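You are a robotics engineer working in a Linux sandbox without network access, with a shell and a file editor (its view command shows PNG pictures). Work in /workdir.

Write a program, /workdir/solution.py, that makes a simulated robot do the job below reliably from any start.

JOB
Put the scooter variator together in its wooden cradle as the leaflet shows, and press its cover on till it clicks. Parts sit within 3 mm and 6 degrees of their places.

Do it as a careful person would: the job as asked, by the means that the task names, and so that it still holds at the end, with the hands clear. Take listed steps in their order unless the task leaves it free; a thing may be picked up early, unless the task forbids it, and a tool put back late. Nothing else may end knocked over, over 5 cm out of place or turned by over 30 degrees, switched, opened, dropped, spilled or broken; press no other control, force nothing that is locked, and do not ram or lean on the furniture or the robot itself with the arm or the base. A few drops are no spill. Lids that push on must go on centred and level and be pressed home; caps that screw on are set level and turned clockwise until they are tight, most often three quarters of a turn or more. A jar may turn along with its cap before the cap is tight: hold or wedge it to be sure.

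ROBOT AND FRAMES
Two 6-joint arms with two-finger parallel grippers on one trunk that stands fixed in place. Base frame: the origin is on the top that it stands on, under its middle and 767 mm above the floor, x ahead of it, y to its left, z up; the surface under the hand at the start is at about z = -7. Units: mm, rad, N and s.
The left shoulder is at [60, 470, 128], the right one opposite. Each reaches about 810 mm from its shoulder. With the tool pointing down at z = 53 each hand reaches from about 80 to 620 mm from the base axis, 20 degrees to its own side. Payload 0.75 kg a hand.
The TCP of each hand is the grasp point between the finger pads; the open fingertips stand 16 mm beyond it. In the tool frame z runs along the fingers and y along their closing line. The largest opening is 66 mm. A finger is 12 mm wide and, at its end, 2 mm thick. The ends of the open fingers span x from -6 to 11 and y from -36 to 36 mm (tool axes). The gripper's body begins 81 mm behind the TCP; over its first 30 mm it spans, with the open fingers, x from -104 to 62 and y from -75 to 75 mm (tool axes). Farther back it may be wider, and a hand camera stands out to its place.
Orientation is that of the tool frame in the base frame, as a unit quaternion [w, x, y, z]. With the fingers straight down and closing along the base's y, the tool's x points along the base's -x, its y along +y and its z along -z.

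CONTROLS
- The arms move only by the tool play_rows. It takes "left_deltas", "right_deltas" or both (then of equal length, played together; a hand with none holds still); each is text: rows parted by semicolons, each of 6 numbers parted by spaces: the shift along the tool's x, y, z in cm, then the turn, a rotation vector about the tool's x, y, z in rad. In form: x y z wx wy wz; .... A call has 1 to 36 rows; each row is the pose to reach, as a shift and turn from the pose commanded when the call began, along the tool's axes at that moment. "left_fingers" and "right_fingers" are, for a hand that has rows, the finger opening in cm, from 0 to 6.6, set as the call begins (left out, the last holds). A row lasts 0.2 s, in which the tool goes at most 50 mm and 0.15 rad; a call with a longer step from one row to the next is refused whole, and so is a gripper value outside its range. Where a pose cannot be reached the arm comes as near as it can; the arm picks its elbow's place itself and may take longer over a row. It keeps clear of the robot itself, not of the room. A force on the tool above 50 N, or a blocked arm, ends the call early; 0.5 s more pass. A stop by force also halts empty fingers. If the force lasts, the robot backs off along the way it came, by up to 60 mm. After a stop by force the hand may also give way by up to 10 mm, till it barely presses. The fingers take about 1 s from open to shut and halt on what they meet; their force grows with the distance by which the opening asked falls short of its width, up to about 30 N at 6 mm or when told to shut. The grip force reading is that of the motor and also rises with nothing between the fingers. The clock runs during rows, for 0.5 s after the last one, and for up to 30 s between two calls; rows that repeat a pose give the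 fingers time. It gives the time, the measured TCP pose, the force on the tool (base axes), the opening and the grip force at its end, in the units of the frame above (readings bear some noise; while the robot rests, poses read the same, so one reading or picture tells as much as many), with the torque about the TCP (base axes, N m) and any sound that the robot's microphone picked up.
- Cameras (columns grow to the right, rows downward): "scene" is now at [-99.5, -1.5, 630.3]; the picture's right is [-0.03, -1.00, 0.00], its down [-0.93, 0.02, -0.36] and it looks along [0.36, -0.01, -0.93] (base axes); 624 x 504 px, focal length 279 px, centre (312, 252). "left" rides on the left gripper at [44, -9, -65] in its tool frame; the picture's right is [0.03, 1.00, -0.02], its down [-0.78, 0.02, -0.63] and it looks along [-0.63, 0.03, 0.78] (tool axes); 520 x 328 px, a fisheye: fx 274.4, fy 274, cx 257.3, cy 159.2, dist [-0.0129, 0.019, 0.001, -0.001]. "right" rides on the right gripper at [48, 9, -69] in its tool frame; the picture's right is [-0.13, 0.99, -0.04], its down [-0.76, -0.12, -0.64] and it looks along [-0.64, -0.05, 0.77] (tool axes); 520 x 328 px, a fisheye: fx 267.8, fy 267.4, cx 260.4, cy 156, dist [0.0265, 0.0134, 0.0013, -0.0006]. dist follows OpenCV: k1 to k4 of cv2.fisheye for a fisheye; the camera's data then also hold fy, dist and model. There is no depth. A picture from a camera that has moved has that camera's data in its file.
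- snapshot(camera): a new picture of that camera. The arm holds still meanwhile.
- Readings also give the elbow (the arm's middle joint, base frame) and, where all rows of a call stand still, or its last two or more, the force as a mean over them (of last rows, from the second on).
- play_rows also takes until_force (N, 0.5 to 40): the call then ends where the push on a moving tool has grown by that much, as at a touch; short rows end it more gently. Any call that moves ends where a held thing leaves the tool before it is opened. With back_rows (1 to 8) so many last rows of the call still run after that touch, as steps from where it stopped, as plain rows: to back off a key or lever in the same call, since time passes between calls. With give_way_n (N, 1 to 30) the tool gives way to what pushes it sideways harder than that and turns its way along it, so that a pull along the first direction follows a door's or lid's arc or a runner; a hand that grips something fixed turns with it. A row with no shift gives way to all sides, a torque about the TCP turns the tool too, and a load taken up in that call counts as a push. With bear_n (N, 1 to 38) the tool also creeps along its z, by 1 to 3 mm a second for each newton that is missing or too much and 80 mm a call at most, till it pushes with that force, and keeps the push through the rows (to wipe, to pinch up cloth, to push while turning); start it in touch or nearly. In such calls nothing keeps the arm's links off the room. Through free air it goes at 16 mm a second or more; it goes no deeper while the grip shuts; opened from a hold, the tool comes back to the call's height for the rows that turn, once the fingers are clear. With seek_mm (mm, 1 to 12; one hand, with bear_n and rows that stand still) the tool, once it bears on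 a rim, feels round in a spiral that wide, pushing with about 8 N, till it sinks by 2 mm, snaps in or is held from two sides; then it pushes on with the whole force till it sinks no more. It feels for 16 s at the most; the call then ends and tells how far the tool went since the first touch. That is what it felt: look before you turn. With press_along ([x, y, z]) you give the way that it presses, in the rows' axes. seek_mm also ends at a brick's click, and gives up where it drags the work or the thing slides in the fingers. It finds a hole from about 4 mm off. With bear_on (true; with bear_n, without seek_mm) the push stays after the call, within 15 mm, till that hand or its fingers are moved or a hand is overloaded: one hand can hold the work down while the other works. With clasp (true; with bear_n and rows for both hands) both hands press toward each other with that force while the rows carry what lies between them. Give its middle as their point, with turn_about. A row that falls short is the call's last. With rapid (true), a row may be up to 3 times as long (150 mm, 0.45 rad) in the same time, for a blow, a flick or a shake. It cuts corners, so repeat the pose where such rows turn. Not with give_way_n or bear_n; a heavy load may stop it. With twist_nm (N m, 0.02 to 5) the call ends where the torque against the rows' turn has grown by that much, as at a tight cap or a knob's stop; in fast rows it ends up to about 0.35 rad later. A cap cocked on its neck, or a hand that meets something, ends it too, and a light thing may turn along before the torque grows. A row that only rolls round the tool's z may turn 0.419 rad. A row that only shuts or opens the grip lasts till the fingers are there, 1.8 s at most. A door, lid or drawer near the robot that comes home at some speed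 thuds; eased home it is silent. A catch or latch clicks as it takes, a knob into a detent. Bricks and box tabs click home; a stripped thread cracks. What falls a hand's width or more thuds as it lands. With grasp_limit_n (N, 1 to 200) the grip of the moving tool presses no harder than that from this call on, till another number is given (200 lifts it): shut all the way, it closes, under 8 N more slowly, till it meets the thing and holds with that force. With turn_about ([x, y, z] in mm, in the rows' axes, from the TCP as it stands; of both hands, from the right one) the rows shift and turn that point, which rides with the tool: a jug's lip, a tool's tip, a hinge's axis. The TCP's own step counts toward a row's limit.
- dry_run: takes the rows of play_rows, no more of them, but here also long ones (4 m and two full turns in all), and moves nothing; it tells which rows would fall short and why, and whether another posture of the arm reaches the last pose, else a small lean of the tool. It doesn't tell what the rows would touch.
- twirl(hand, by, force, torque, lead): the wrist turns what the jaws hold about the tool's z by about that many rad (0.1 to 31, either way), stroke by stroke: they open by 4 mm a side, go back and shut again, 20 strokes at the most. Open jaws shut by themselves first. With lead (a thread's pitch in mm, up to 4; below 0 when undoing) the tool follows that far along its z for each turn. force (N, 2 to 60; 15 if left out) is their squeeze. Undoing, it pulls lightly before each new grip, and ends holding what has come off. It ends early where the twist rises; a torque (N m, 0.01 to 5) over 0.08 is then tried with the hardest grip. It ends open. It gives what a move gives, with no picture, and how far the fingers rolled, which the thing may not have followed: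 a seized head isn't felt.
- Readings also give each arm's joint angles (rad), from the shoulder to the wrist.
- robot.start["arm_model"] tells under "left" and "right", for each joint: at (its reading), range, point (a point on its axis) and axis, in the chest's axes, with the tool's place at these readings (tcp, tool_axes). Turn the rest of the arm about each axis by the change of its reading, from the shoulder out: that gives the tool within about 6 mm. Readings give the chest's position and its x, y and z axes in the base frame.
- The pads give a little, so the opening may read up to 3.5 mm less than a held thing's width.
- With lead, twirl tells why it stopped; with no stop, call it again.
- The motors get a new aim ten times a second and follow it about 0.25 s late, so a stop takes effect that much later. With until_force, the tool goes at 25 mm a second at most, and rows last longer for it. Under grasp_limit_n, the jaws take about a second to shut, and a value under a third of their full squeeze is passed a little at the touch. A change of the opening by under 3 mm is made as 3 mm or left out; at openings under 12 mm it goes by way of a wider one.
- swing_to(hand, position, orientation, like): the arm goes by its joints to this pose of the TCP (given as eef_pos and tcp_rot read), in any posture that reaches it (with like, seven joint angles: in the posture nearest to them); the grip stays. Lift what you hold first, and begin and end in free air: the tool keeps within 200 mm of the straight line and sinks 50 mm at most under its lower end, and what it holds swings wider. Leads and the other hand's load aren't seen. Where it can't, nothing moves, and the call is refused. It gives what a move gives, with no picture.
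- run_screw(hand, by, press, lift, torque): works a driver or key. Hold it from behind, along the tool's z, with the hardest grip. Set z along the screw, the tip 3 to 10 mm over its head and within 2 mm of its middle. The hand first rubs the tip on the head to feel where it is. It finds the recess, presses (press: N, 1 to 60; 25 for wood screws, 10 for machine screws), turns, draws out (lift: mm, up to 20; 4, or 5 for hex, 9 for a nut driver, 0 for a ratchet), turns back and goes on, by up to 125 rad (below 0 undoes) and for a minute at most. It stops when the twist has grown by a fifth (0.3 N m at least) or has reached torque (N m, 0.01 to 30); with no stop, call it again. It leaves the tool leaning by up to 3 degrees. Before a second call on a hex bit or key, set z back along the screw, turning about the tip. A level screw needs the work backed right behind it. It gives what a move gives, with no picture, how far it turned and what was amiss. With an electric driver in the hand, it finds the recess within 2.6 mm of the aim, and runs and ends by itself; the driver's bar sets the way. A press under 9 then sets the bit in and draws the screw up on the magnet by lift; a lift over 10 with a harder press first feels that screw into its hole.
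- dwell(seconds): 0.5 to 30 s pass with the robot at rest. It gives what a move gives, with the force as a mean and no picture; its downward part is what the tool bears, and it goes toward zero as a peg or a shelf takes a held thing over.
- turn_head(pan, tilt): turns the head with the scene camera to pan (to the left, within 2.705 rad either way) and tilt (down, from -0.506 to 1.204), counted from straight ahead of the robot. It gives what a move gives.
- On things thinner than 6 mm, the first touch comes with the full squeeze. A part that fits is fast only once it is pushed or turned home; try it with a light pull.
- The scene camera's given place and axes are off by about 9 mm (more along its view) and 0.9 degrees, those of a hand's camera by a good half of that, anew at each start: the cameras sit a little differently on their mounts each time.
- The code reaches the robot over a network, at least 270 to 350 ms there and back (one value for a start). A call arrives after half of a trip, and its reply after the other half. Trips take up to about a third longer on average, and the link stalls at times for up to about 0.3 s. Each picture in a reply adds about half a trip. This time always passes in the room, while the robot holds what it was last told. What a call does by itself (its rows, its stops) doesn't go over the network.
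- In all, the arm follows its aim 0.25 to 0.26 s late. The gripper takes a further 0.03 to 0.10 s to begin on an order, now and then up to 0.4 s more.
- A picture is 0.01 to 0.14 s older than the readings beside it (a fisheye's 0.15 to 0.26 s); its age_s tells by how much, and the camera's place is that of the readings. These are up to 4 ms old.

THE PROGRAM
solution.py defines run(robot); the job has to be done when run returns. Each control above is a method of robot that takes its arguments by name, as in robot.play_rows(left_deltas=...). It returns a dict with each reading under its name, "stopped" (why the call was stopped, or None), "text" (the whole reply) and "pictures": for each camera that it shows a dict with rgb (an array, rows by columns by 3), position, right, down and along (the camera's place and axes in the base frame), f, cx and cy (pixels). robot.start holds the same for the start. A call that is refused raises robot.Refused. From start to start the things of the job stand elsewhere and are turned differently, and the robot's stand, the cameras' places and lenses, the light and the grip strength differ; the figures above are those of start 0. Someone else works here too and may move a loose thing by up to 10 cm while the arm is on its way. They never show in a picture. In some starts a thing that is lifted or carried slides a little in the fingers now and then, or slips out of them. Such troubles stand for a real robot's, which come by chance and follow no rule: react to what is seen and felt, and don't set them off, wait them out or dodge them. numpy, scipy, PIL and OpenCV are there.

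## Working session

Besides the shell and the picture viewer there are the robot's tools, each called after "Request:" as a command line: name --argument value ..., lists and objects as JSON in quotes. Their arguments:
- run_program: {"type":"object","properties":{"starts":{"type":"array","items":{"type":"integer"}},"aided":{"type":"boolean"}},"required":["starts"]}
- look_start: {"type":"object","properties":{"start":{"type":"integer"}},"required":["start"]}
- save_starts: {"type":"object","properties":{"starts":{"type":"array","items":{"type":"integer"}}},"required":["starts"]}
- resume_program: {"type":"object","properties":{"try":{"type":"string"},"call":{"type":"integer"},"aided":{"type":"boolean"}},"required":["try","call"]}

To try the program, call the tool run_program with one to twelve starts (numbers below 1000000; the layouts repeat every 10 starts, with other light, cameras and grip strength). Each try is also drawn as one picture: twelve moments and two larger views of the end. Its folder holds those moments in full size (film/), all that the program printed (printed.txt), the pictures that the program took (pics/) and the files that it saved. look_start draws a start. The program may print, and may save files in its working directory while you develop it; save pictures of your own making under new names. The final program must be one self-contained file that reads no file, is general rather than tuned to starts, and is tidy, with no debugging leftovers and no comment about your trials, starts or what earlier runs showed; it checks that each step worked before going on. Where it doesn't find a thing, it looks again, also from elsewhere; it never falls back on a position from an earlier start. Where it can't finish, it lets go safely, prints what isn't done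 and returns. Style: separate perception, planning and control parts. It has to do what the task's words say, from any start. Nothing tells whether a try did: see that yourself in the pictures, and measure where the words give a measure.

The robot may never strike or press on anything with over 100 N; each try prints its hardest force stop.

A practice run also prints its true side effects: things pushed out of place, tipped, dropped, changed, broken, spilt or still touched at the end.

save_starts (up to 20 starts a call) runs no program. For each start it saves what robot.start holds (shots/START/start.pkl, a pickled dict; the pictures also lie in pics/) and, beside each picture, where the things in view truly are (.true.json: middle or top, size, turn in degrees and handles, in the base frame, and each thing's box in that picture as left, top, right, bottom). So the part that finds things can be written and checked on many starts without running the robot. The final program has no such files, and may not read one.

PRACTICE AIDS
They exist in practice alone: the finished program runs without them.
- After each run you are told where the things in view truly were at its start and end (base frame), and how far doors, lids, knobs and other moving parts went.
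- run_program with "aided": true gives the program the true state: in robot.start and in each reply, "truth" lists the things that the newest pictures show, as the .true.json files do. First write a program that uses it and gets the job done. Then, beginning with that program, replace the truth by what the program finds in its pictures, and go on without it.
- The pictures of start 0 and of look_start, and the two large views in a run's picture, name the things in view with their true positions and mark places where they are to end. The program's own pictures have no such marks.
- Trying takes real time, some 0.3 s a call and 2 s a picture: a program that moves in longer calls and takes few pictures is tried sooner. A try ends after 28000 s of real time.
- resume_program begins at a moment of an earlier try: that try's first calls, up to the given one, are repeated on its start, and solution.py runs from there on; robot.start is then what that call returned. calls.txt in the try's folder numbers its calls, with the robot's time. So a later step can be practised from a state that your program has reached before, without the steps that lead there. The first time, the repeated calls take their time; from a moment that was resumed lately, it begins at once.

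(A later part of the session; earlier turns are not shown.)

```bash
cd /workdir && cat src/00_head.py src/10_geometry.py src/15_shapes.py
```

```text
"""Assembles a scooter variator: six rollers, the ramp plate, three slide pieces and the cover.

The arms first survey the bench, and the survey pictures calibrate their joints and cameras.
Every part is then found by fitting its edge model to hand-camera pictures: where it lies,
how it sits in the fingers, and how it has come to rest in the pulley.

Units are mm, rad and N. Poses are 4 x 4 matrices, in the base frame unless named otherwise.
"""
import itertools
from contextlib import suppress
from dataclasses import dataclass, field
from functools import cache, cached_property

import cv2
import numpy as np
from scipy import ndimage
from scipy.optimize import least_squares
from scipy.spatial import ConvexHull
from scipy.spatial.transform import Rotation

HANDS = ("left", "right")
DEG = np.pi / 180
X, Y, Z = np.eye(3)


class Setback(Exception):
    """An attempt went wrong; it may be made again after a fresh look."""


class Unfinished(Exception):
    """A step of the job can't be completed."""


# ======================================================================================
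# Geometry
# ======================================================================================

def pose_of(rotation=np.eye(3), position=(0, 0, 0)):
    pose = np.eye(4)
    pose[:3, :3], pose[:3, 3] = rotation, position
    return pose


def shift(x=0.0, y=0.0, z=0.0):
    return pose_of(position=(x, y, z))


def turn(axis, angle):
    return pose_of(cv2.Rodrigues(np.asarray(axis, float) * angle)[0])


def twist(step):
    """The pose made of a shift step[:3] and a rotation vector step[3:6]."""
    return shift(*step[:3]) @ turn(step[3:6], 1.0)


def untwist(pose):
    return np.r_[pose[:3, 3], Rotation.from_matrix(pose[:3, :3]).as_rotvec()]


def inverse(pose):
    return pose_of(pose[:3, :3].T, -pose[:3, :3].T @ pose[:3, 3])


def apply(pose, points):
    return np.asarray(points, float) @ pose[:3, :3].T + pose[:3, 3]


def length(vectors):
    return np.linalg.norm(vectors, axis=-1)


def unit(vectors):
    return vectors / (length(vectors)[..., None] + 1e-12)


def wrap(angle, period=2 * np.pi):
    return (angle + period / 2) % period - period / 2


def heading(vector):
    return np.arctan2(vector[1], vector[0])


def angle_between(a, b):
    return np.arccos(np.clip(unit(a) @ unit(b), -1, 1))


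def grid(*axes):
    """All combinations of the given values, one to a row."""
    return np.stack(np.meshgrid(*axes, indexing="ij"), -1).reshape(-1, len(axes)).astype(float)


class Chain:
    """Kinematics of one arm: waist, shoulder, elbow and a spherical wrist."""

    def __init__(self, start, hand):
        model = start["arm_model"][hand]
        self.used = [k for k, axis in enumerate(model["axis"]) if any(axis)]
        to_zero, points, axes = np.eye(4), [], []
        for k in self.used:
            point, axis = np.array(model["point"][k]), unit(np.array(model["axis"][k]))
            points.append(apply(to_zero, point))
            axes.append(to_zero[:3, :3] @ axis)
            to_zero = to_zero @ shift(*point) @ turn(axis, -model["at"][k]) @ shift(*-point)
        self.signs = np.sign(np.sum(axes, axis=1))
        self.low, self.high = np.sort(np.array(model["range"])[self.used].T * self.signs, axis=0)
        chest = np.round(start["chest position"])
        self.shoulder = chest + points[1]
        self.upper = (points[2] - points[1]) * (1, 0, 1)
        self.fore = length(points[4] - points[2])
        self.hand = length(apply(to_zero, model["tcp"]) - points[4])
        axes = Rotation.from_matrix(np.transpose(model["tool_axes"])).as_matrix()
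        self.start_pose = pose_of(axes, chest + model["tcp"])

    def forward(self, joints):
        a = joints
        elbow = shift(*self.shoulder) @ turn(Z, a[0]) @ turn(Y, a[1]) @ shift(*self.upper)
        wrist = elbow @ turn(Y, a[2]) @ shift(z=self.fore)
        return wrist @ turn(Z, a[3]) @ turn(Y, a[4]) @ turn(Z, a[5]) @ shift(z=self.hand)

    def solve(self, pose):
        """Joint angles for a tool pose, elbow up; a pose too far away stretches the arm."""
        wrist = pose[:3, 3] - self.hand * pose[:3, 2] - self.shoulder
        upper, crook = length(self.upper), np.arctan2(self.upper[0], self.upper[2])
        cosine = (wrist @ wrist - upper ** 2 - self.fore ** 2) / (2 * upper * self.fore)
        bend = np.arccos(np.clip(cosine, -1, 1))
        inner = np.arctan2(self.fore * np.sin(bend), upper + self.fore * np.cos(bend))
        waist, lift = heading(wrist), np.arctan2(length(wrist[:2]), wrist[2]) - inner - crook
        m = (turn(Z, waist) @ turn(Y, lift + bend + crook))[:3, :3].T @ pose[:3, :3]
        return np.array([waist, lift, bend + crook, np.arctan2(m[1, 2], m[0, 2]),
                         np.arccos(np.clip(m[2, 2], -1, 1)), np.arctan2(m[2, 1], -m[2, 0])])

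    def room(self, joints):
        """The angle left to the nearest joint limit or singular posture."""
        return min(*(joints - self.low), *(self.high - joints), joints[2] - 0.4, joints[4] - 0.2)


# ======================================================================================
# Models of the parts and the hand
#
# Edges are arrays with a point and its tangent in each row. Bulk is a list of rough blocks
# for the hands to keep off. The sizes are nominal: one scale factor, measured on the
# pulley, applies to all parts.
# ======================================================================================

SKIN = 0.2      # solids are this much smaller than their edges, so as not to hide them


def lines(*corners, spacing=0.8):
    """Edge samples along a chain of straight lines."""
    rows = []
    for a, b in itertools.pairwise(np.array(corners, float)):
        count = max(1, round(length(b - a) / spacing))
        rows += [np.r_[a + (b - a) * (k + 1) / (count + 1), unit(b - a)] for k in range(count)]
    return np.array(rows)


def ring(radius, z, count, start=0.0, end=2 * np.pi):
    """Edge samples along an arc about the z axis."""
    angles = start + (np.arange(count) + 0.5) / count * (end - start)
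    cos, sin, flat = np.cos(angles), np.sin(angles), np.zeros(count)
    return np.c_[radius * cos, radius * sin, flat + z, -sin, cos, flat]


def flanks(eye, radius, bottom, top):
    """The two outlines of a cylinder about the z axis, as seen from eye."""
    spread = np.arccos(min(1.0, radius / (length(eye[:2]) + 1e-9)))
    edge = lines((radius, 0, bottom), (radius, 0, top))
    return np.vstack([turned(edge, turn(Z, heading(eye) + side * spread)) for side in (1, -1)])


def turned(edges, pose):
    return apply(pose, edges.reshape(-1, 3)).reshape(-1, 6)


def around(edges, count):
    return np.vstack([turned(edges, turn(Z, 2 * np.pi * k / count)) for k in range(count)])


def mirrored(*edges):
    return np.vstack([*edges, np.vstack(edges) * (1, -1, 1, 1, -1, 1)])


def sector(points, count):
    """Radius, then x and |y| within the nearest of count equal sectors, then z."""
    radius = np.hypot(points[..., 0], points[..., 1])
    angle = wrap(np.arctan2(points[..., 1], points[..., 0]), 2 * np.pi / count)
    return radius, radius * np.cos(angle), np.abs(radius * np.sin(angle)), points[..., 2]


def within(values, low, high):
    return (values > low + SKIN) & (values < high - SKIN)


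def block(half_x, half_y, bottom, top, pose=np.eye(4), rounding=0.0, bore=-np.inf):
    half = np.array([half_x, half_y, (top - bottom) / 2])
    return inverse(pose @ shift(z=(bottom + top) / 2)), half, rounding, bore


def drum(radius, bottom, top, pose=np.eye(4), bore=-np.inf):
    return block(0, 0, bottom, top, pose, radius, bore)


def spun(period, step, *poses):
    """The given poses, each turned about z in steps (degrees)."""
    return [turn(Z, angle * DEG) @ pose for pose in poses for angle in np.arange(0, period, step)]


def leanings(most, step):
    """Turns that lean the z axis every way, about a step apart (degrees)."""
    return [pose for lean in np.arange(0, most + 1, step)
            for pose in spun(360, 360 / max(1, round(360 * np.sin(lean * DEG) / step)), turn(Y, lean * DEG))]


class Shape:
    """What has only bulk; the parts add their edges and tell which points they hide."""

    def __init__(self, *bulk):
        self.bulk = bulk or getattr(self, "bulk", ())

    def outlines(self, eye):
        return np.zeros((0, 6))

    def contains(self, points):
        return np.zeros(points.shape[:-1], bool)

    def uprightness(self, pose):
        return pose[2, 2]


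class Board(Shape):
    """Origin in the middle of the top, x toward the leaflet."""
    half_x, half_y, thickness = 109.5, 267.0, 10.0
    grooves, groove_half = np.array([(-0.85, 162, 0), (-57.8, 162, 0)]), 68.0      # each between two rails
    bulk = [block(half_x, half_y, -thickness, 0),
            *[block(2.2, 68, 0, 3, shift(*groove + x * X)) for groove in grooves for x in (-9, 9)]]

    @cached_property
    def edges(self):
        x, y = self.half_x, self.half_y
        return mirrored(lines((-x, 0, 0), (-x, y, 0), (x, y, 0), (x, 0, 0), spacing=5))


class Pulley(Shape):
    """Origin on the top of the hub, x toward one of the three guide ribs."""
    name = "pulley"
    bore, hub, rim_inner, rim_outer, rim_top = 9.67, 15.8, 45.16, 47.73, 2.13
    wedge_top, channel = -6.8, 8.7
    rib_inner, rib_outer, rib_half, rib_top, rib_ridge = 36.6, 45.2, 1.85, 9.6, 0.9
    cradle_inner, cradle_outer, cradle_top = 51.28, 61.0, -17.26
    height = 30.7
    count, girth, rests = 1, cradle_outer, spun(120, 6, shift(z=height))
    bulk = [drum(cradle_outer, -height, cradle_top), drum(cradle_inner, cradle_top, -10),
            drum(rim_inner, -20, wedge_top), drum(hub, -20, 0),
            drum(rim_outer + 0.5, cradle_top, rim_top, bore=rim_inner),
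            *[block(4.5, 1.8, 0, 10.2, pose=turn(Z, k * 120 * DEG) @ shift(41)) for k in range(3)]]

    @cached_property
    def edges(self):
        wedge = turned(mirrored(lines((18, self.channel, self.wedge_top),
                                      (42, self.channel, self.wedge_top), spacing=2)), turn(Z, 30 * DEG))
        rib = mirrored(lines((self.rib_inner, self.rib_half, -6), (self.rib_inner, self.rib_half, 7.5)),
                       lines((self.rib_outer, self.rib_half, 3), (self.rib_outer, self.rib_half, 7.5)),
                       lines((37.5, self.rib_ridge, self.rib_top), (44, self.rib_ridge, self.rib_top)))
        return np.vstack([ring(self.bore, 0, 48), ring(self.hub, 0, 60), around(wedge, 6), around(rib, 3),
                          ring(self.rim_inner, self.rim_top, 96), ring(self.rim_outer, self.rim_top, 96),
                          ring(self.cradle_inner, self.cradle_top, 96)])

    def outlines(self, eye):
        return flanks(eye, self.hub, -6, 0)

    def contains(self, points):
        r, x, y, z = sector(points, 3)
        across = sector(apply(turn(Z, 30 * DEG), points), 6)[2]
        return (within(r, self.bore, self.hub) & (z < -SKIN)
                | within(r, self.rim_inner, self.rim_outer) & (z < self.rim_top - SKIN)
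                | within(x, self.rib_inner, self.rib_outer) & (y < self.rib_half - SKIN) & (z < 8.5)
                | (r < self.rim_inner) & (across > self.channel) & (z < self.wedge_top - SKIN)
                | within(r, self.rim_inner, self.cradle_outer) & (z < self.cradle_top - SKIN))


class Roller(Shape):
    """Origin in the middle, y along the axis."""
    name = "roller"
    radius, half, bevel, core = 8.65, 6.8, 0.55, 6.2
    to_axis = turn(X, -90 * DEG)
    count, girth, rests = 6, 7.5, spun(180, 15, shift(z=radius)) + [shift(z=half) @ to_axis]
    bulk = [drum(radius, -half, half, to_axis)]
    seats, play = spun(360, 60, turn(Z, 30 * DEG) @ shift(24.7, 0, -9)), (2.0, 4.5)
    twins = spun(360, 180, *[turn(Y, angle * DEG) for angle in range(0, 360, 12)])
    tumbles = [pose @ turn(X, -90 * DEG) for pose in leanings(90, 22.5)]
    grips = [(Y, 2 * half, -2.5), *[(turn(Y, angle * DEG)[:3, 0], 17.3, 3.0) for angle in range(0, 180, 36)]]
    shallow_grip = (Y, 2 * half, -4.5)

    def uprightness(self, pose):
        return -abs(pose[2, 1])

    def tint(self, colours):
        return colours[..., :2].min(-1) - colours[..., 2]

    @cached_property
    def edges(self):
        face = np.vstack([ring(self.radius - self.bevel / 2, self.half - self.bevel / 2, 48),
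                          ring(self.core, self.half, 24)])
        return mirrored(turned(face, self.to_axis))

    def outlines(self, eye):
        return turned(flanks(apply(inverse(self.to_axis), eye), self.radius, -5.5, 5.5), self.to_axis)

    def contains(self, points):
        radial = np.hypot(points[..., 0], points[..., 2]) - self.radius
        axial = np.abs(points[..., 1]) - self.half
        return (radial < -SKIN) & (axial < -SKIN) & (radial + axial < -self.bevel - SKIN)


class Plate(Shape):
    """Origin in the middle of the underside, x toward one of the three notches."""
    name = "ramp plate"
    radius, thickness, notch_floor, notch_half = 44.3, 2.0, 33.0, 5.66
    bore, hub, hub_shoulder, hub_face, height, fillet = 6.16, 13.1, 10.2, 12.3, 11.5, 16.2
    count, girth, rests = 1, radius, spun(120, 6, shift(z=10), shift())
    bulk = [drum(radius, 0, thickness), drum(hub, 0, height)]
    seats, play, twins = [shift()], (1.0, 2.5), spun(360, 120, shift())
    pinch, grips = 7.4, [(pose[:3, 0], 26.2, 1.4) for pose in spun(180, 15, shift())]

    @cached_property
    def edges(self):
        gap, top = np.arcsin(self.notch_half / self.radius), self.thickness
        notch = mirrored(lines((self.notch_floor, 0, top), (self.notch_floor, self.notch_half, top),
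                               (self.radius - 0.5, self.notch_half, top), spacing=0.6))
        rim = [ring(self.radius, z, 36, gap, 120 * DEG - gap) for z in (0, top)]
        return np.vstack([around(np.vstack([notch, *rim]), 3), ring(self.bore, self.height, 36),
                          ring(self.hub_face, self.height, 30), ring(self.fillet, top, 30)])

    def outlines(self, eye):
        return flanks(eye, self.hub, 5, self.hub_shoulder)

    def contains(self, points):
        r, x, y, z = sector(points, 3)
        notch = (x > self.notch_floor - SKIN) & (y < self.notch_half + SKIN)
        return ((r < self.radius - SKIN) & within(z, 0, self.thickness) & ~notch
                | (r < self.hub - SKIN) & within(z, 0, self.height))


class Slide(Shape):
    """A U-shaped head on a narrower stem. Origin in the middle, z to the head, x out of the slot."""
    name = "slide piece"
    half_x, half_y, half_z = 6.2, 7.35, 7.24
    shoulder, stem_back, stem_half, slot_floor, slot_half, bevel = -1.5, -4.3, 5.55, -1.06, 1.94, 1.0
    count, girth = 3, 7.5
    rests = spun(360, 15, shift(z=half_z), shift(z=half_z) @ turn(Y, np.pi),
                  shift(z=half_x) @ turn(Y, np.pi / 2), shift(z=half_x) @ turn(Y, -np.pi / 2),
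                  shift(z=half_y) @ turn(X, np.pi / 2), shift(z=half_y) @ turn(X, -np.pi / 2))
    bulk = [block(half_x, half_y, -half_z, half_z)]
    seats, play, twins = spun(360, 120, shift(37.3, 0, 3.4)), (1.5, 4.5), [shift()]
    tumbles = [lean @ spin for lean in leanings(180, 30) for spin in spun(360, 30, shift())]
    pinch, grips = 2.9, [(Y, 2 * half_y, 1.4), (X, 2 * half_x, 1.4), (Z, 2 * half_z, 1.4)]

    def tint(self, colours):
        return colours.min(-1)

    @cached_property
    def edges(self):
        x, y, z, slot = self.half_x, self.half_y, self.half_z, self.slot_half
        neck, back, stem, bevel = self.shoulder, self.stem_back, self.stem_half, self.bevel
        posts = [(-x, y, neck, z), (x, y, neck, z), (x, slot, 1 - z, z),
                 (back, stem, 1 - z, neck), (x, stem, 1 - z, neck)]
        return mirrored(
            lines((-x, 0, z), (-x, y, z), (x, y, z), (x, slot, z),
                  (self.slot_floor, slot, z), (self.slot_floor, 0, z)),
            lines((-x, 0, neck), (-x, y, neck), (x, y, neck), (x, stem, neck),
                  (back, stem, neck), (back, 0, neck)),
            lines((back + bevel, 0, -z), (back + bevel, stem - bevel, -z), (x, stem - bevel, -z),
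                  (x, slot, -z), (self.slot_floor, slot, -z), (self.slot_floor, 0, -z)),
            *[lines((a, b, low), (a, b, high)) for a, b, low, high in posts])

    def contains(self, points):
        x, y, z = points[..., 0], np.abs(points[..., 1]), points[..., 2]
        head = (x > SKIN - self.half_x) & (y < self.half_y - SKIN) & (z > self.shoulder + SKIN)
        stem = (x > self.stem_back + self.bevel) & (y < self.stem_half - self.bevel)
        slot = (x > self.slot_floor - SKIN) & (y < self.slot_half + SKIN)
        return (head | stem) & ~slot & (x < self.half_x - SKIN) & within(z, -self.half_z, self.half_z)


class Cover(Shape):
    """Origin in the middle of the skirt's lower edge."""
    name = "cover"
    neck_inner, neck, height, roof, roof_radius = 16.75, 18.0, 28.7, 19.25, 45.56
    wall, wall_top, skirt, skirt_top, radius = 46.7, 18.0, 49.2, 8.9, 49.5
    count, girth, rests = 1, 48.0, [shift()]
    bulk = [drum(radius, 0, roof), drum(neck, 0, height)]
    seats, play, twins = [shift(z=-4.6)], (2.6, 3.0), spun(360, 15, shift())
    pinch, grips = 23.2, [(pose[:3, 0], 36.0, 1.4) for pose in spun(180, 15, shift())]

    @cached_property
    def edges(self):
        return np.vstack([ring(self.neck_inner, self.height, 60), ring(self.neck, self.roof, 40),
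                          ring(self.roof_radius, self.roof, 90), ring(self.skirt, self.skirt_top, 60),
                          ring(self.wall, self.wall_top, 60), ring(self.radius, 0, 90)])

    def outlines(self, eye):
        return flanks(eye, self.neck, self.roof + 1, self.height - 1)

    def contains(self, points):
        r, z = np.hypot(points[..., 0], points[..., 1]), points[..., 2]
        return ((r < self.neck - SKIN) & within(z, 0, self.height)
                | (r < self.wall - SKIN) & within(z, 0, self.roof)
                | (r < self.skirt - SKIN) & within(z, 0, self.skirt_top))


class Fingers(Shape):
    """Two wedges that meet at their tips, in the tool frame."""
    tips = np.array([3.3, 0.25, 16.0])

    def __init__(self, opening):
        super().__init__()
        self.half = opening / 2

    def section(self, depth):
        """The corners of the finger on the +y side, this far behind its tip."""
        bulge = np.interp(depth, (0, 55, 62, 70, 80), (0, 0, 4, 5, 1))
        back, front = -2 - 0.39 * depth, 8.5 + 0.27 * depth + bulge
        inner, outer = self.half + 0.11 * depth, self.half + min(1.8 + 0.47 * depth, 31)
        return np.array([(x, y, self.tips[2] - depth) for x, y in
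                         ((back, inner), (front, inner), (front, outer), (back, outer))])

    @cached_property
    def edges(self):
        outline = np.vstack([lines((-19.72, 5.05, -34.57), (-1.62, 0, 15.43), spacing=2),
                             lines((-0.5, 0, 15.43), (7, 0, 15.43), spacing=0.5),
                             lines((8.42, 2.24, 14.43), (13.0, 12.41, -8.57), spacing=1)])
        return mirrored(outline + (0, self.half, 0, 0, 0, 0)) + (0, self.tips[1], 0, 0, 0, 0)

    @cached_property
    def surface(self):
        """Points all over the hand: fingers, finger rail, the two cameras and the wrist."""
        rims = [lines(*self.section(depth), self.section(depth)[0], spacing=3 + depth / 4)[:, :3]
                for depth in (0, 5, 10, 16, 24, 36, 50, 70)]
        corners = [self.section(depth) for depth in (0, 3, 6, 10, 15, 20, 28, 36, 46, 58, 70)]
        blocks = [grid((-25, 0, 25), (50, 75), (-66, -95)), grid((38, 64), (0, 24), (-60, -92)),
                  grid((-107, -85, -60), (0, 24), (-92,)), grid((-117,), (0, 24), (-120,)),
                  grid((-80, -40, 0, 40), (0, 40), (-140,)), grid((-45, 0, 45), (0, 45), (-180, -230))]
        side = np.vstack([*rims, *corners, *blocks])
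        return np.vstack([side, side * (1, -1, 1)])


BOARD, PULLEY, ROLLER, PLATE, SLIDE, COVER = Board(), Pulley(), Roller(), Plate(), Slide(), Cover()
ORDER = ROLLER, PLATE, SLIDE, COVER         # the leaflet's order of assembly
STAND = Shape(drum(38, -10, 0))             # the wooden disc under the ramp plate


@dataclass(eq=False)
class Thing:
    """A shape at a pose; match tells how well its edges were borne out, from 0 to 1."""
    shape: object
    pose: np.ndarray
    scale: float = 1.0
    match: float = 0.0
    evidence: float = 0.0

    @property
    def position(self):
        return self.pose[:3, 3]

    def at(self, pose):
        return Thing(self.shape, pose, self.scale)

    def to_base(self, points):
        return apply(self.pose, np.asarray(points, float) * self.scale)

    def to_own(self, points):
        return apply(inverse(self.pose), points) / self.scale

    def contains(self, points):
        return self.shape.contains(self.to_own(points))

    def distance(self, points):
        """How far points are from the thing's bulk; below zero inside it."""
        own, nearest = self.to_own(points), np.inf
        for to_block, half, rounding, bore in self.shape.bulk:
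            over = np.abs(apply(to_block, own)) - half
            beside = length(np.maximum(over[..., :2], 0)) + np.minimum(over[..., :2].max(-1), 0) - rounding
            beside = np.maximum(beside, bore - length(over[..., :2]))
            outside = np.hypot(np.maximum(beside, 0), np.maximum(over[..., 2], 0))
            nearest = np.minimum(nearest, outside + np.minimum(np.maximum(beside, over[..., 2]), 0))
        return nearest * self.scale
```

```bash
cd /workdir && cat src/20_views.py src/25_fit.py src/28_bench.py
```

```text
# ======================================================================================
# Perception: pictures
# ======================================================================================

def sample(image, pixels):
    """Bilinear image values at pixel positions of any shape (..., 2)."""
    flat = np.asarray(pixels, np.float32).reshape(-1, 2)
    padded = np.zeros((len(flat) // 1024 + 1, 1024, 2), np.float32)
    padded.reshape(-1, 2)[:len(flat)] = flat
    values = cv2.remap(image, padded, None, cv2.INTER_LINEAR)
    values = values.reshape(-1, *image.shape[2:])[:len(flat)]
    return values.reshape(pixels.shape[:-1] + image.shape[2:])


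def blur(image, sigma):
    return cv2.GaussianBlur(image.astype(np.float32), (0, 0), sigma)


def gradients(image, sigma):
    """Colour change per pixel, rightward and downward."""
    soft = blur(image, sigma)
    return [cv2.Scharr(soft, -1, *order, scale=1 / 32) for order in ((1, 0), (0, 1))]


def disc(radius):
    return cv2.getStructuringElement(cv2.MORPH_ELLIPSE, (2 * radius + 1, 2 * radius + 1))


def told_camera_pose(picture):
    axes = np.transpose([picture["right"], picture["down"], picture["along"]])
    return pose_of(Rotation.from_matrix(axes).as_matrix(), picture["position"])


class Lens:
    """A pinhole or fisheye projection."""

    def __init__(self, picture):
        self.focal = np.array([picture["f"], picture.get("fy", picture["f"])])
        self.centre = np.array([picture["cx"], picture["cy"]])
        self.fisheye = picture.get("model") == "fisheye"
        self.terms = [*picture["dist"][::-1], 1.0] if self.fisheye else None

    def project(self, points):
        radius = np.hypot(points[..., 0], points[..., 1]) + 1e-9
        angle = np.minimum(np.arctan2(radius, points[..., 2]), 1.5)
        reach = angle * np.polyval(self.terms, angle ** 2) if self.fisheye else np.tan(angle)
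        return points[..., :2] * (reach / radius)[..., None] * self.focal + self.centre

    def rays(self, pixels):
        flat = (np.asarray(pixels, float) - self.centre) / self.focal
        reach = length(flat) + 1e-9
        angle = reach if self.fisheye else np.arctan(reach)
        for _ in range(8 if self.fisheye else 0):
            angle = reach / np.polyval(self.terms, angle ** 2)
        return np.concatenate([flat * (np.sin(angle) / reach)[..., None], np.cos(angle)[..., None]], -1)


class View:
    """A picture with the pose of its camera; for a hand camera also the state of that hand."""

    def __init__(self, picture, rig=None, joints=None, opening=None):
        self.rgb, self.lens = np.ascontiguousarray(picture["rgb"]), Lens(picture)
        self.picture, self.rig, self.joints, self.opening = picture, rig, joints, opening
        self.camera = told_camera_pose(picture)
        if rig:
            self.place()

    def place(self):
        """Takes over the present calibration of the arm."""
        self.tool = self.rig.tool_pose(self.joints)
        self.camera = self.tool @ self.rig.mount
        vars(self).pop("clear", None)

    @property
    def eye(self):
        return self.camera[:3, 3]

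    def project(self, points):
        return self.lens.project((points - self.eye) @ self.camera[:3, :3])

    def rays(self, pixels):
        return self.lens.rays(pixels) @ self.camera[:3, :3].T

    def on_level(self, pixels, height):
        """Where the pixels' rays meet a level plane."""
        rays = self.rays(pixels)
        return self.eye + rays * ((height - self.eye[2]) / np.minimum(rays[..., 2], -0.05))[..., None]

    @cached_property
    def evened(self):
        """The picture with its contrast evened out between light and dark."""
        return np.sqrt(self.rgb + np.float32(16)) * 24

    @cached_property
    def gradients(self):
        return gradients(self.evened, 0.7)

    @cached_property
    def grain(self):
        """The size of the gradient where the picture shows nothing but noise."""
        right, down = self.gradients
        return 1.0 + float(np.percentile(np.hypot(length(right), length(down))[:120], 25))

    @cached_property
    def edge_field(self):
        return edge_field(*self.gradients, 2.5 * self.grain)

    @cached_property
    def clear(self):
        """1 where the picture shows the room, 0 on the fingers and along the border."""
        mask = np.zeros(self.rgb.shape[:2], np.float32)
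        mask[1:-1, 1:-1] = 1
        if self.rig:
            sections = np.array([Fingers(self.opening).section(depth) for depth in range(0, 96, 5)])
            for side in (1, -1):
                pixels = np.round(self.project(apply(self.tool, sections * (1, side, 1)))).astype(np.int32)
                for pair in itertools.pairwise(pixels):
                    cv2.fillConvexPoly(mask, cv2.convexHull(np.vstack(pair)), 0)
        return cv2.erode(mask, disc(2))

    def shows(self, points):
        return sample(self.clear, self.project(np.asarray(points, float))) > 0.99

    def edge_strength(self, pixels, normals):
        """How much more the colour changes along the given directions than across them."""
        right, down = (sample(gradient, pixels) for gradient in self.gradients)
        cos, sin = normals[..., :1], normals[..., 1:]
        excess = (right * cos + down * sin) ** 2 - (down * cos - right * sin) ** 2
        return np.sqrt(np.maximum(excess.sum(-1), 0))


def edge_field(right, down, floor):
    """Edge directions as vectors of twice the angle; of length 1 where contrast is well over floor."""
    xx, yy, xy = (right * right).sum(-1), (down * down).sum(-1), (right * down).sum(-1)
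    return np.dstack([xx - yy, 2 * xy]) / (xx + yy + floor ** 2)[..., None]


# ======================================================================================
# Perception: fitting edge models
# ======================================================================================

SIGHT_STEPS = np.r_[0.5, np.arange(1, 12), np.arange(12, 48, 1.6)]


def visible_edges(thing, view, blockers=()):
    """Points, pixels, picture normals and pixels per mm of the edge samples that a view shows."""
    edges = np.vstack([thing.shape.edges, thing.shape.outlines(thing.to_own(view.eye))])
    edges = edges[view.shows(thing.to_base(edges[:, :3]))]
    points = thing.to_base(edges[:, :3])
    sight = points[:, None] + unit(view.eye - points)[:, None] * SIGHT_STEPS[:, None]
    free = ~np.any([body.contains(sight).any(1) for body in (thing, *blockers)], axis=0)
    points, tangents = points[free], edges[free, 3:] @ thing.pose[:3, :3].T
    pixels = view.project(points)
    along = view.project(points + 0.5 * tangents) - view.project(points - 0.5 * tangents)
    return points, pixels, unit(along)[:, ::-1] * (1, -1), length(along)


def doubled(normals):
    return np.c_[normals[:, 0] ** 2 - normals[:, 1] ** 2, 2 * normals[:, 0] * normals[:, 1]]


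def nearest_edges(view, pixels, normals, reach):
    """For each sample, how far along its normal the picture's edge lies, and how sure that is."""
    offsets = np.arange(-reach - 0.5, reach + 0.6, 0.5)
    profile = view.edge_strength(pixels[:, None] + normals[:, None] * offsets[:, None], normals[:, None])
    before, here, after = profile[:, :-2], profile[:, 1:-1], profile[:, 2:]
    appeal = np.sqrt(here) * ((here > before) & (here >= after)) * np.exp(-(offsets[1:-1] / reach) ** 2)
    best = np.arange(len(pixels)), appeal.argmax(1)
    before, here, after = before[best], here[best], after[best]
    between = 0.25 * (after - before) / np.maximum(2 * here - before - after, 1e-6)
    sureness = (appeal[best] > 0) * here ** 2 / (here ** 2 + (3 * view.grain) ** 2)
    return offsets[1:-1][best[1]] + np.clip(between, -0.25, 0.25), sureness


def assess(thing, views, blockers=()):
    """Sets the share of the thing's edges that the views bear out, and the evidence for it."""
    agreed = total = 0.0
    for view in views:
        _, pixels, normals, lengths = visible_edges(thing, view, blockers)
        agreed += (sample(view.edge_field, pixels) * doubled(normals)).sum(1) @ lengths
        total += lengths.sum()
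    thing.match, thing.evidence = agreed / max(total, 25.0), agreed - 0.3 * total
    return thing


def fit(guess, views, freedom, reaches=(4, 3, 2, 1.5, 1.5), blockers=(), axes=np.eye(3), prior=None):
    """Moves a thing until its edges lie on those of the views.

    freedom gives the likely departure from prior (by default the guess): three shifts and
    three turns along axes, and optionally the scale.
    """
    freedom = np.r_[freedom, 0.0][:7]
    prior, thing = prior or guess, guess.at(guess.pose)
    for reach in reaches:
        rows, misses, weights = [], [], []
        for view in views:
            points, pixels, normals, _ = visible_edges(thing, view, blockers)
            miss, sureness = nearest_edges(view, pixels, normals, reach)
            pull = np.stack([((view.project(points + 0.1 * e) - pixels) * normals).sum(1) * 10
                             for e in np.eye(3)], 1)
            lever = points - thing.position
            rows.append(np.c_[pull @ axes, np.cross(lever, pull) @ axes, (pull * lever).sum(1)])
            misses.append(miss)
            weights.append(sureness)
        rows, misses, weights = np.vstack(rows) * freedom, np.hstack(misses), np.hstack(weights)
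        gone = np.r_[(thing.position - prior.position) @ axes,
                     untwist(thing.pose @ inverse(prior.pose))[3:] @ axes, thing.scale / prior.scale - 1]
        gone, step = gone / np.where(freedom > 0, freedom, np.inf), np.zeros(7)
        for tolerance in (reach, reach / 2, reach / 3):
            weighted = rows.T * (weights / (1 + ((misses - rows @ step) / tolerance) ** 2))
            step = np.linalg.solve(weighted @ rows + np.eye(7), weighted @ misses - gone)
        step = step * freedom
        rotation = turn(axes @ step[3:6], 1.0)[:3, :3] @ thing.pose[:3, :3]
        thing = Thing(thing.shape, pose_of(rotation, thing.position + axes @ step[:3]),
                      thing.scale * (1 + step[6]))
    return assess(thing, views, blockers)


def sweep(guesses, views, offsets, softness=1.0, blockers=()):
    """Tries each guess at each offset; returns the guesses at their best offsets, best first."""
    fields = [blur(view.edge_field, softness) for view in views]
    found = []
    for guess in guesses:
        votes = np.zeros(len(offsets))
        for view, soft in zip(views, fields):
            points, _, normals, lengths = (part[::2] for part in visible_edges(guess, view, blockers))
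            moved = sample(soft, view.project(points + offsets[:, None]))
            votes += ((moved * doubled(normals)).sum(-1) - 0.2) @ lengths
        found.append(guess.at(shift(*offsets[votes.argmax()]) @ guess.pose))
        found[-1].evidence = votes.max()
    return sorted(found, key=lambda thing: -thing.evidence)


def level_offsets(radius, step):
    steps = np.arange(-np.floor(radius / step), np.floor(radius / step) + 1) * step
    offsets = grid(steps, steps, [0])
    return offsets[length(offsets) <= radius + 0.01]


# ======================================================================================
# Perception: the bench
# ======================================================================================

class Bench:
    """What is known of the work place: the board, the fixtures round it and the parts."""

    def __init__(self, board, shoulders):
        self.board, self.table = board, board.position[2] - BOARD.thickness
        self.pulley, self.loose, self.fitted, self.stands = None, [], [], []
        feet = [shift(*shoulder[:2]) for shoulder in shoulders]
        self.fixtures = [Thing(Shape(drum(55, -10, 25), drum(35, 0, 700),
                                     *[block(115, 115, -10, 20, pose=foot) for foot in feet],
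                                     *[drum(85, 0, 170, foot) for foot in feet]), np.eye(4))]

    @property
    def leaflet(self):
        """The space kept free for the leaflet, which leans back from the board's far edge."""
        lean = shift(BOARD.half_x + 2) @ turn(Y, 33 * DEG) @ shift(40)
        return Thing(Shape(block(40, 255, -40, 350, pose=lean)), self.board.pose, self.board.scale)

    @property
    def parts(self):
        return [*filter(None, [self.pulley]), *self.fitted, *self.loose]

    def missing(self, shape):
        return shape.count - sum(part.shape is shape for part in self.parts)

    def forget(self, part):
        (self.loose if part in self.loose else self.fitted).remove(part)

    def move_pulley(self, pulley):
        for part in self.fitted:
            part.pose = pulley.pose @ inverse(self.pulley.pose) @ part.pose
        self.pulley = pulley

    def move_board(self, board):
        for thing in (*self.parts, *self.stands):
            if self.off_board(thing.position) < 0:
                thing.pose = board.pose @ inverse(self.board.pose) @ thing.pose
        self.board = board

    def free_seats(self, shape):
        seats = [self.pulley.pose @ pose_of(seat[:3, :3], seat[:3, 3] * self.pulley.scale) for seat in shape.seats]
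        return [seat for seat in seats
                if not any(part.shape is shape and length(part.position - seat[:3, 3]) < 8 for part in self.fitted)]

    def free_spots(self, part):
        """The roomiest places on the board to set a part down."""
        points = self.ground(5.0)
        aside = np.abs(self.board.to_own(points)[..., None, :2] - BOARD.grooves[:, :2]) - (11, BOARD.groove_half)
        rooms = [-self.off_board(points), aside.max(-1).min(-1), self.leaflet.distance(points) / 3]
        rooms += [thing.distance(points + 8 * Z) / 2 for thing in (*self.parts, *self.stands, *self.fixtures)
                  if thing is not part]
        room, spots = np.min(rooms, axis=0), []
        while len(spots) < 4 and room.max() > part.shape.girth + 2:
            spots.append(points.reshape(-1, 3)[room.argmax()])
            room[length(points - spots[-1]) < 60] = 0
        return spots

    def on_pulley(self, part):
        return length((part.position - self.pulley.position)[:2]) < PULLEY.cradle_outer * part.scale

    def others(self, part):
        """The parts near enough to hide the given one."""
        return [other for other in self.parts if other is not part and other.distance(part.position) < 70]

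    def off_board(self, points):
        """How far points lie outside the board's outline; below zero within it."""
        return (np.abs(self.board.to_own(points)[..., :2]) - (BOARD.half_x, BOARD.half_y)).max(-1)

    def wedges(self, part):
        """Whether the part is a roller that lies across a groove, its faces pinched by the rails."""
        aside = np.abs(self.board.to_own(part.position) - BOARD.grooves)
        return (part.shape is ROLLER and abs(part.pose[:3, 1] @ self.board.pose[:3, 0]) > 0.97
                and (aside < (4, BOARD.groove_half + 6, 14)).all(1).any())

    def level(self, points):
        """The height of the board or the table under points."""
        return np.where(self.off_board(points) < 0, self.board.position[2], self.table)

    def ground(self, cell, middle=None, reach=130):
        """A map of points on the board and the table: all round the board, or round a point."""
        xs, ys = np.arange(-300, 190, cell), np.arange(-420, 480, cell)
        if middle is not None:
            xs, ys = apply(inverse(self.board.pose), middle)[:2, None] + np.arange(-reach, reach, cell)
        points = apply(self.board.pose, grid(xs, ys, [0])).reshape(len(xs), len(ys), 3)
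        points[..., 2] = self.level(points)
        return points

    def distance(self, points, ignore=()):
        """How far points are from everything but the ignored things."""
        bodies = [self.board, self.leaflet, *self.fixtures, *self.stands]
        bodies += [part for part in self.parts if length(points - part.position).min() < 110]
        return np.min([points[..., 2] - self.table,
                       *[body.distance(points) for body in bodies if body not in ignore]], axis=0)
```

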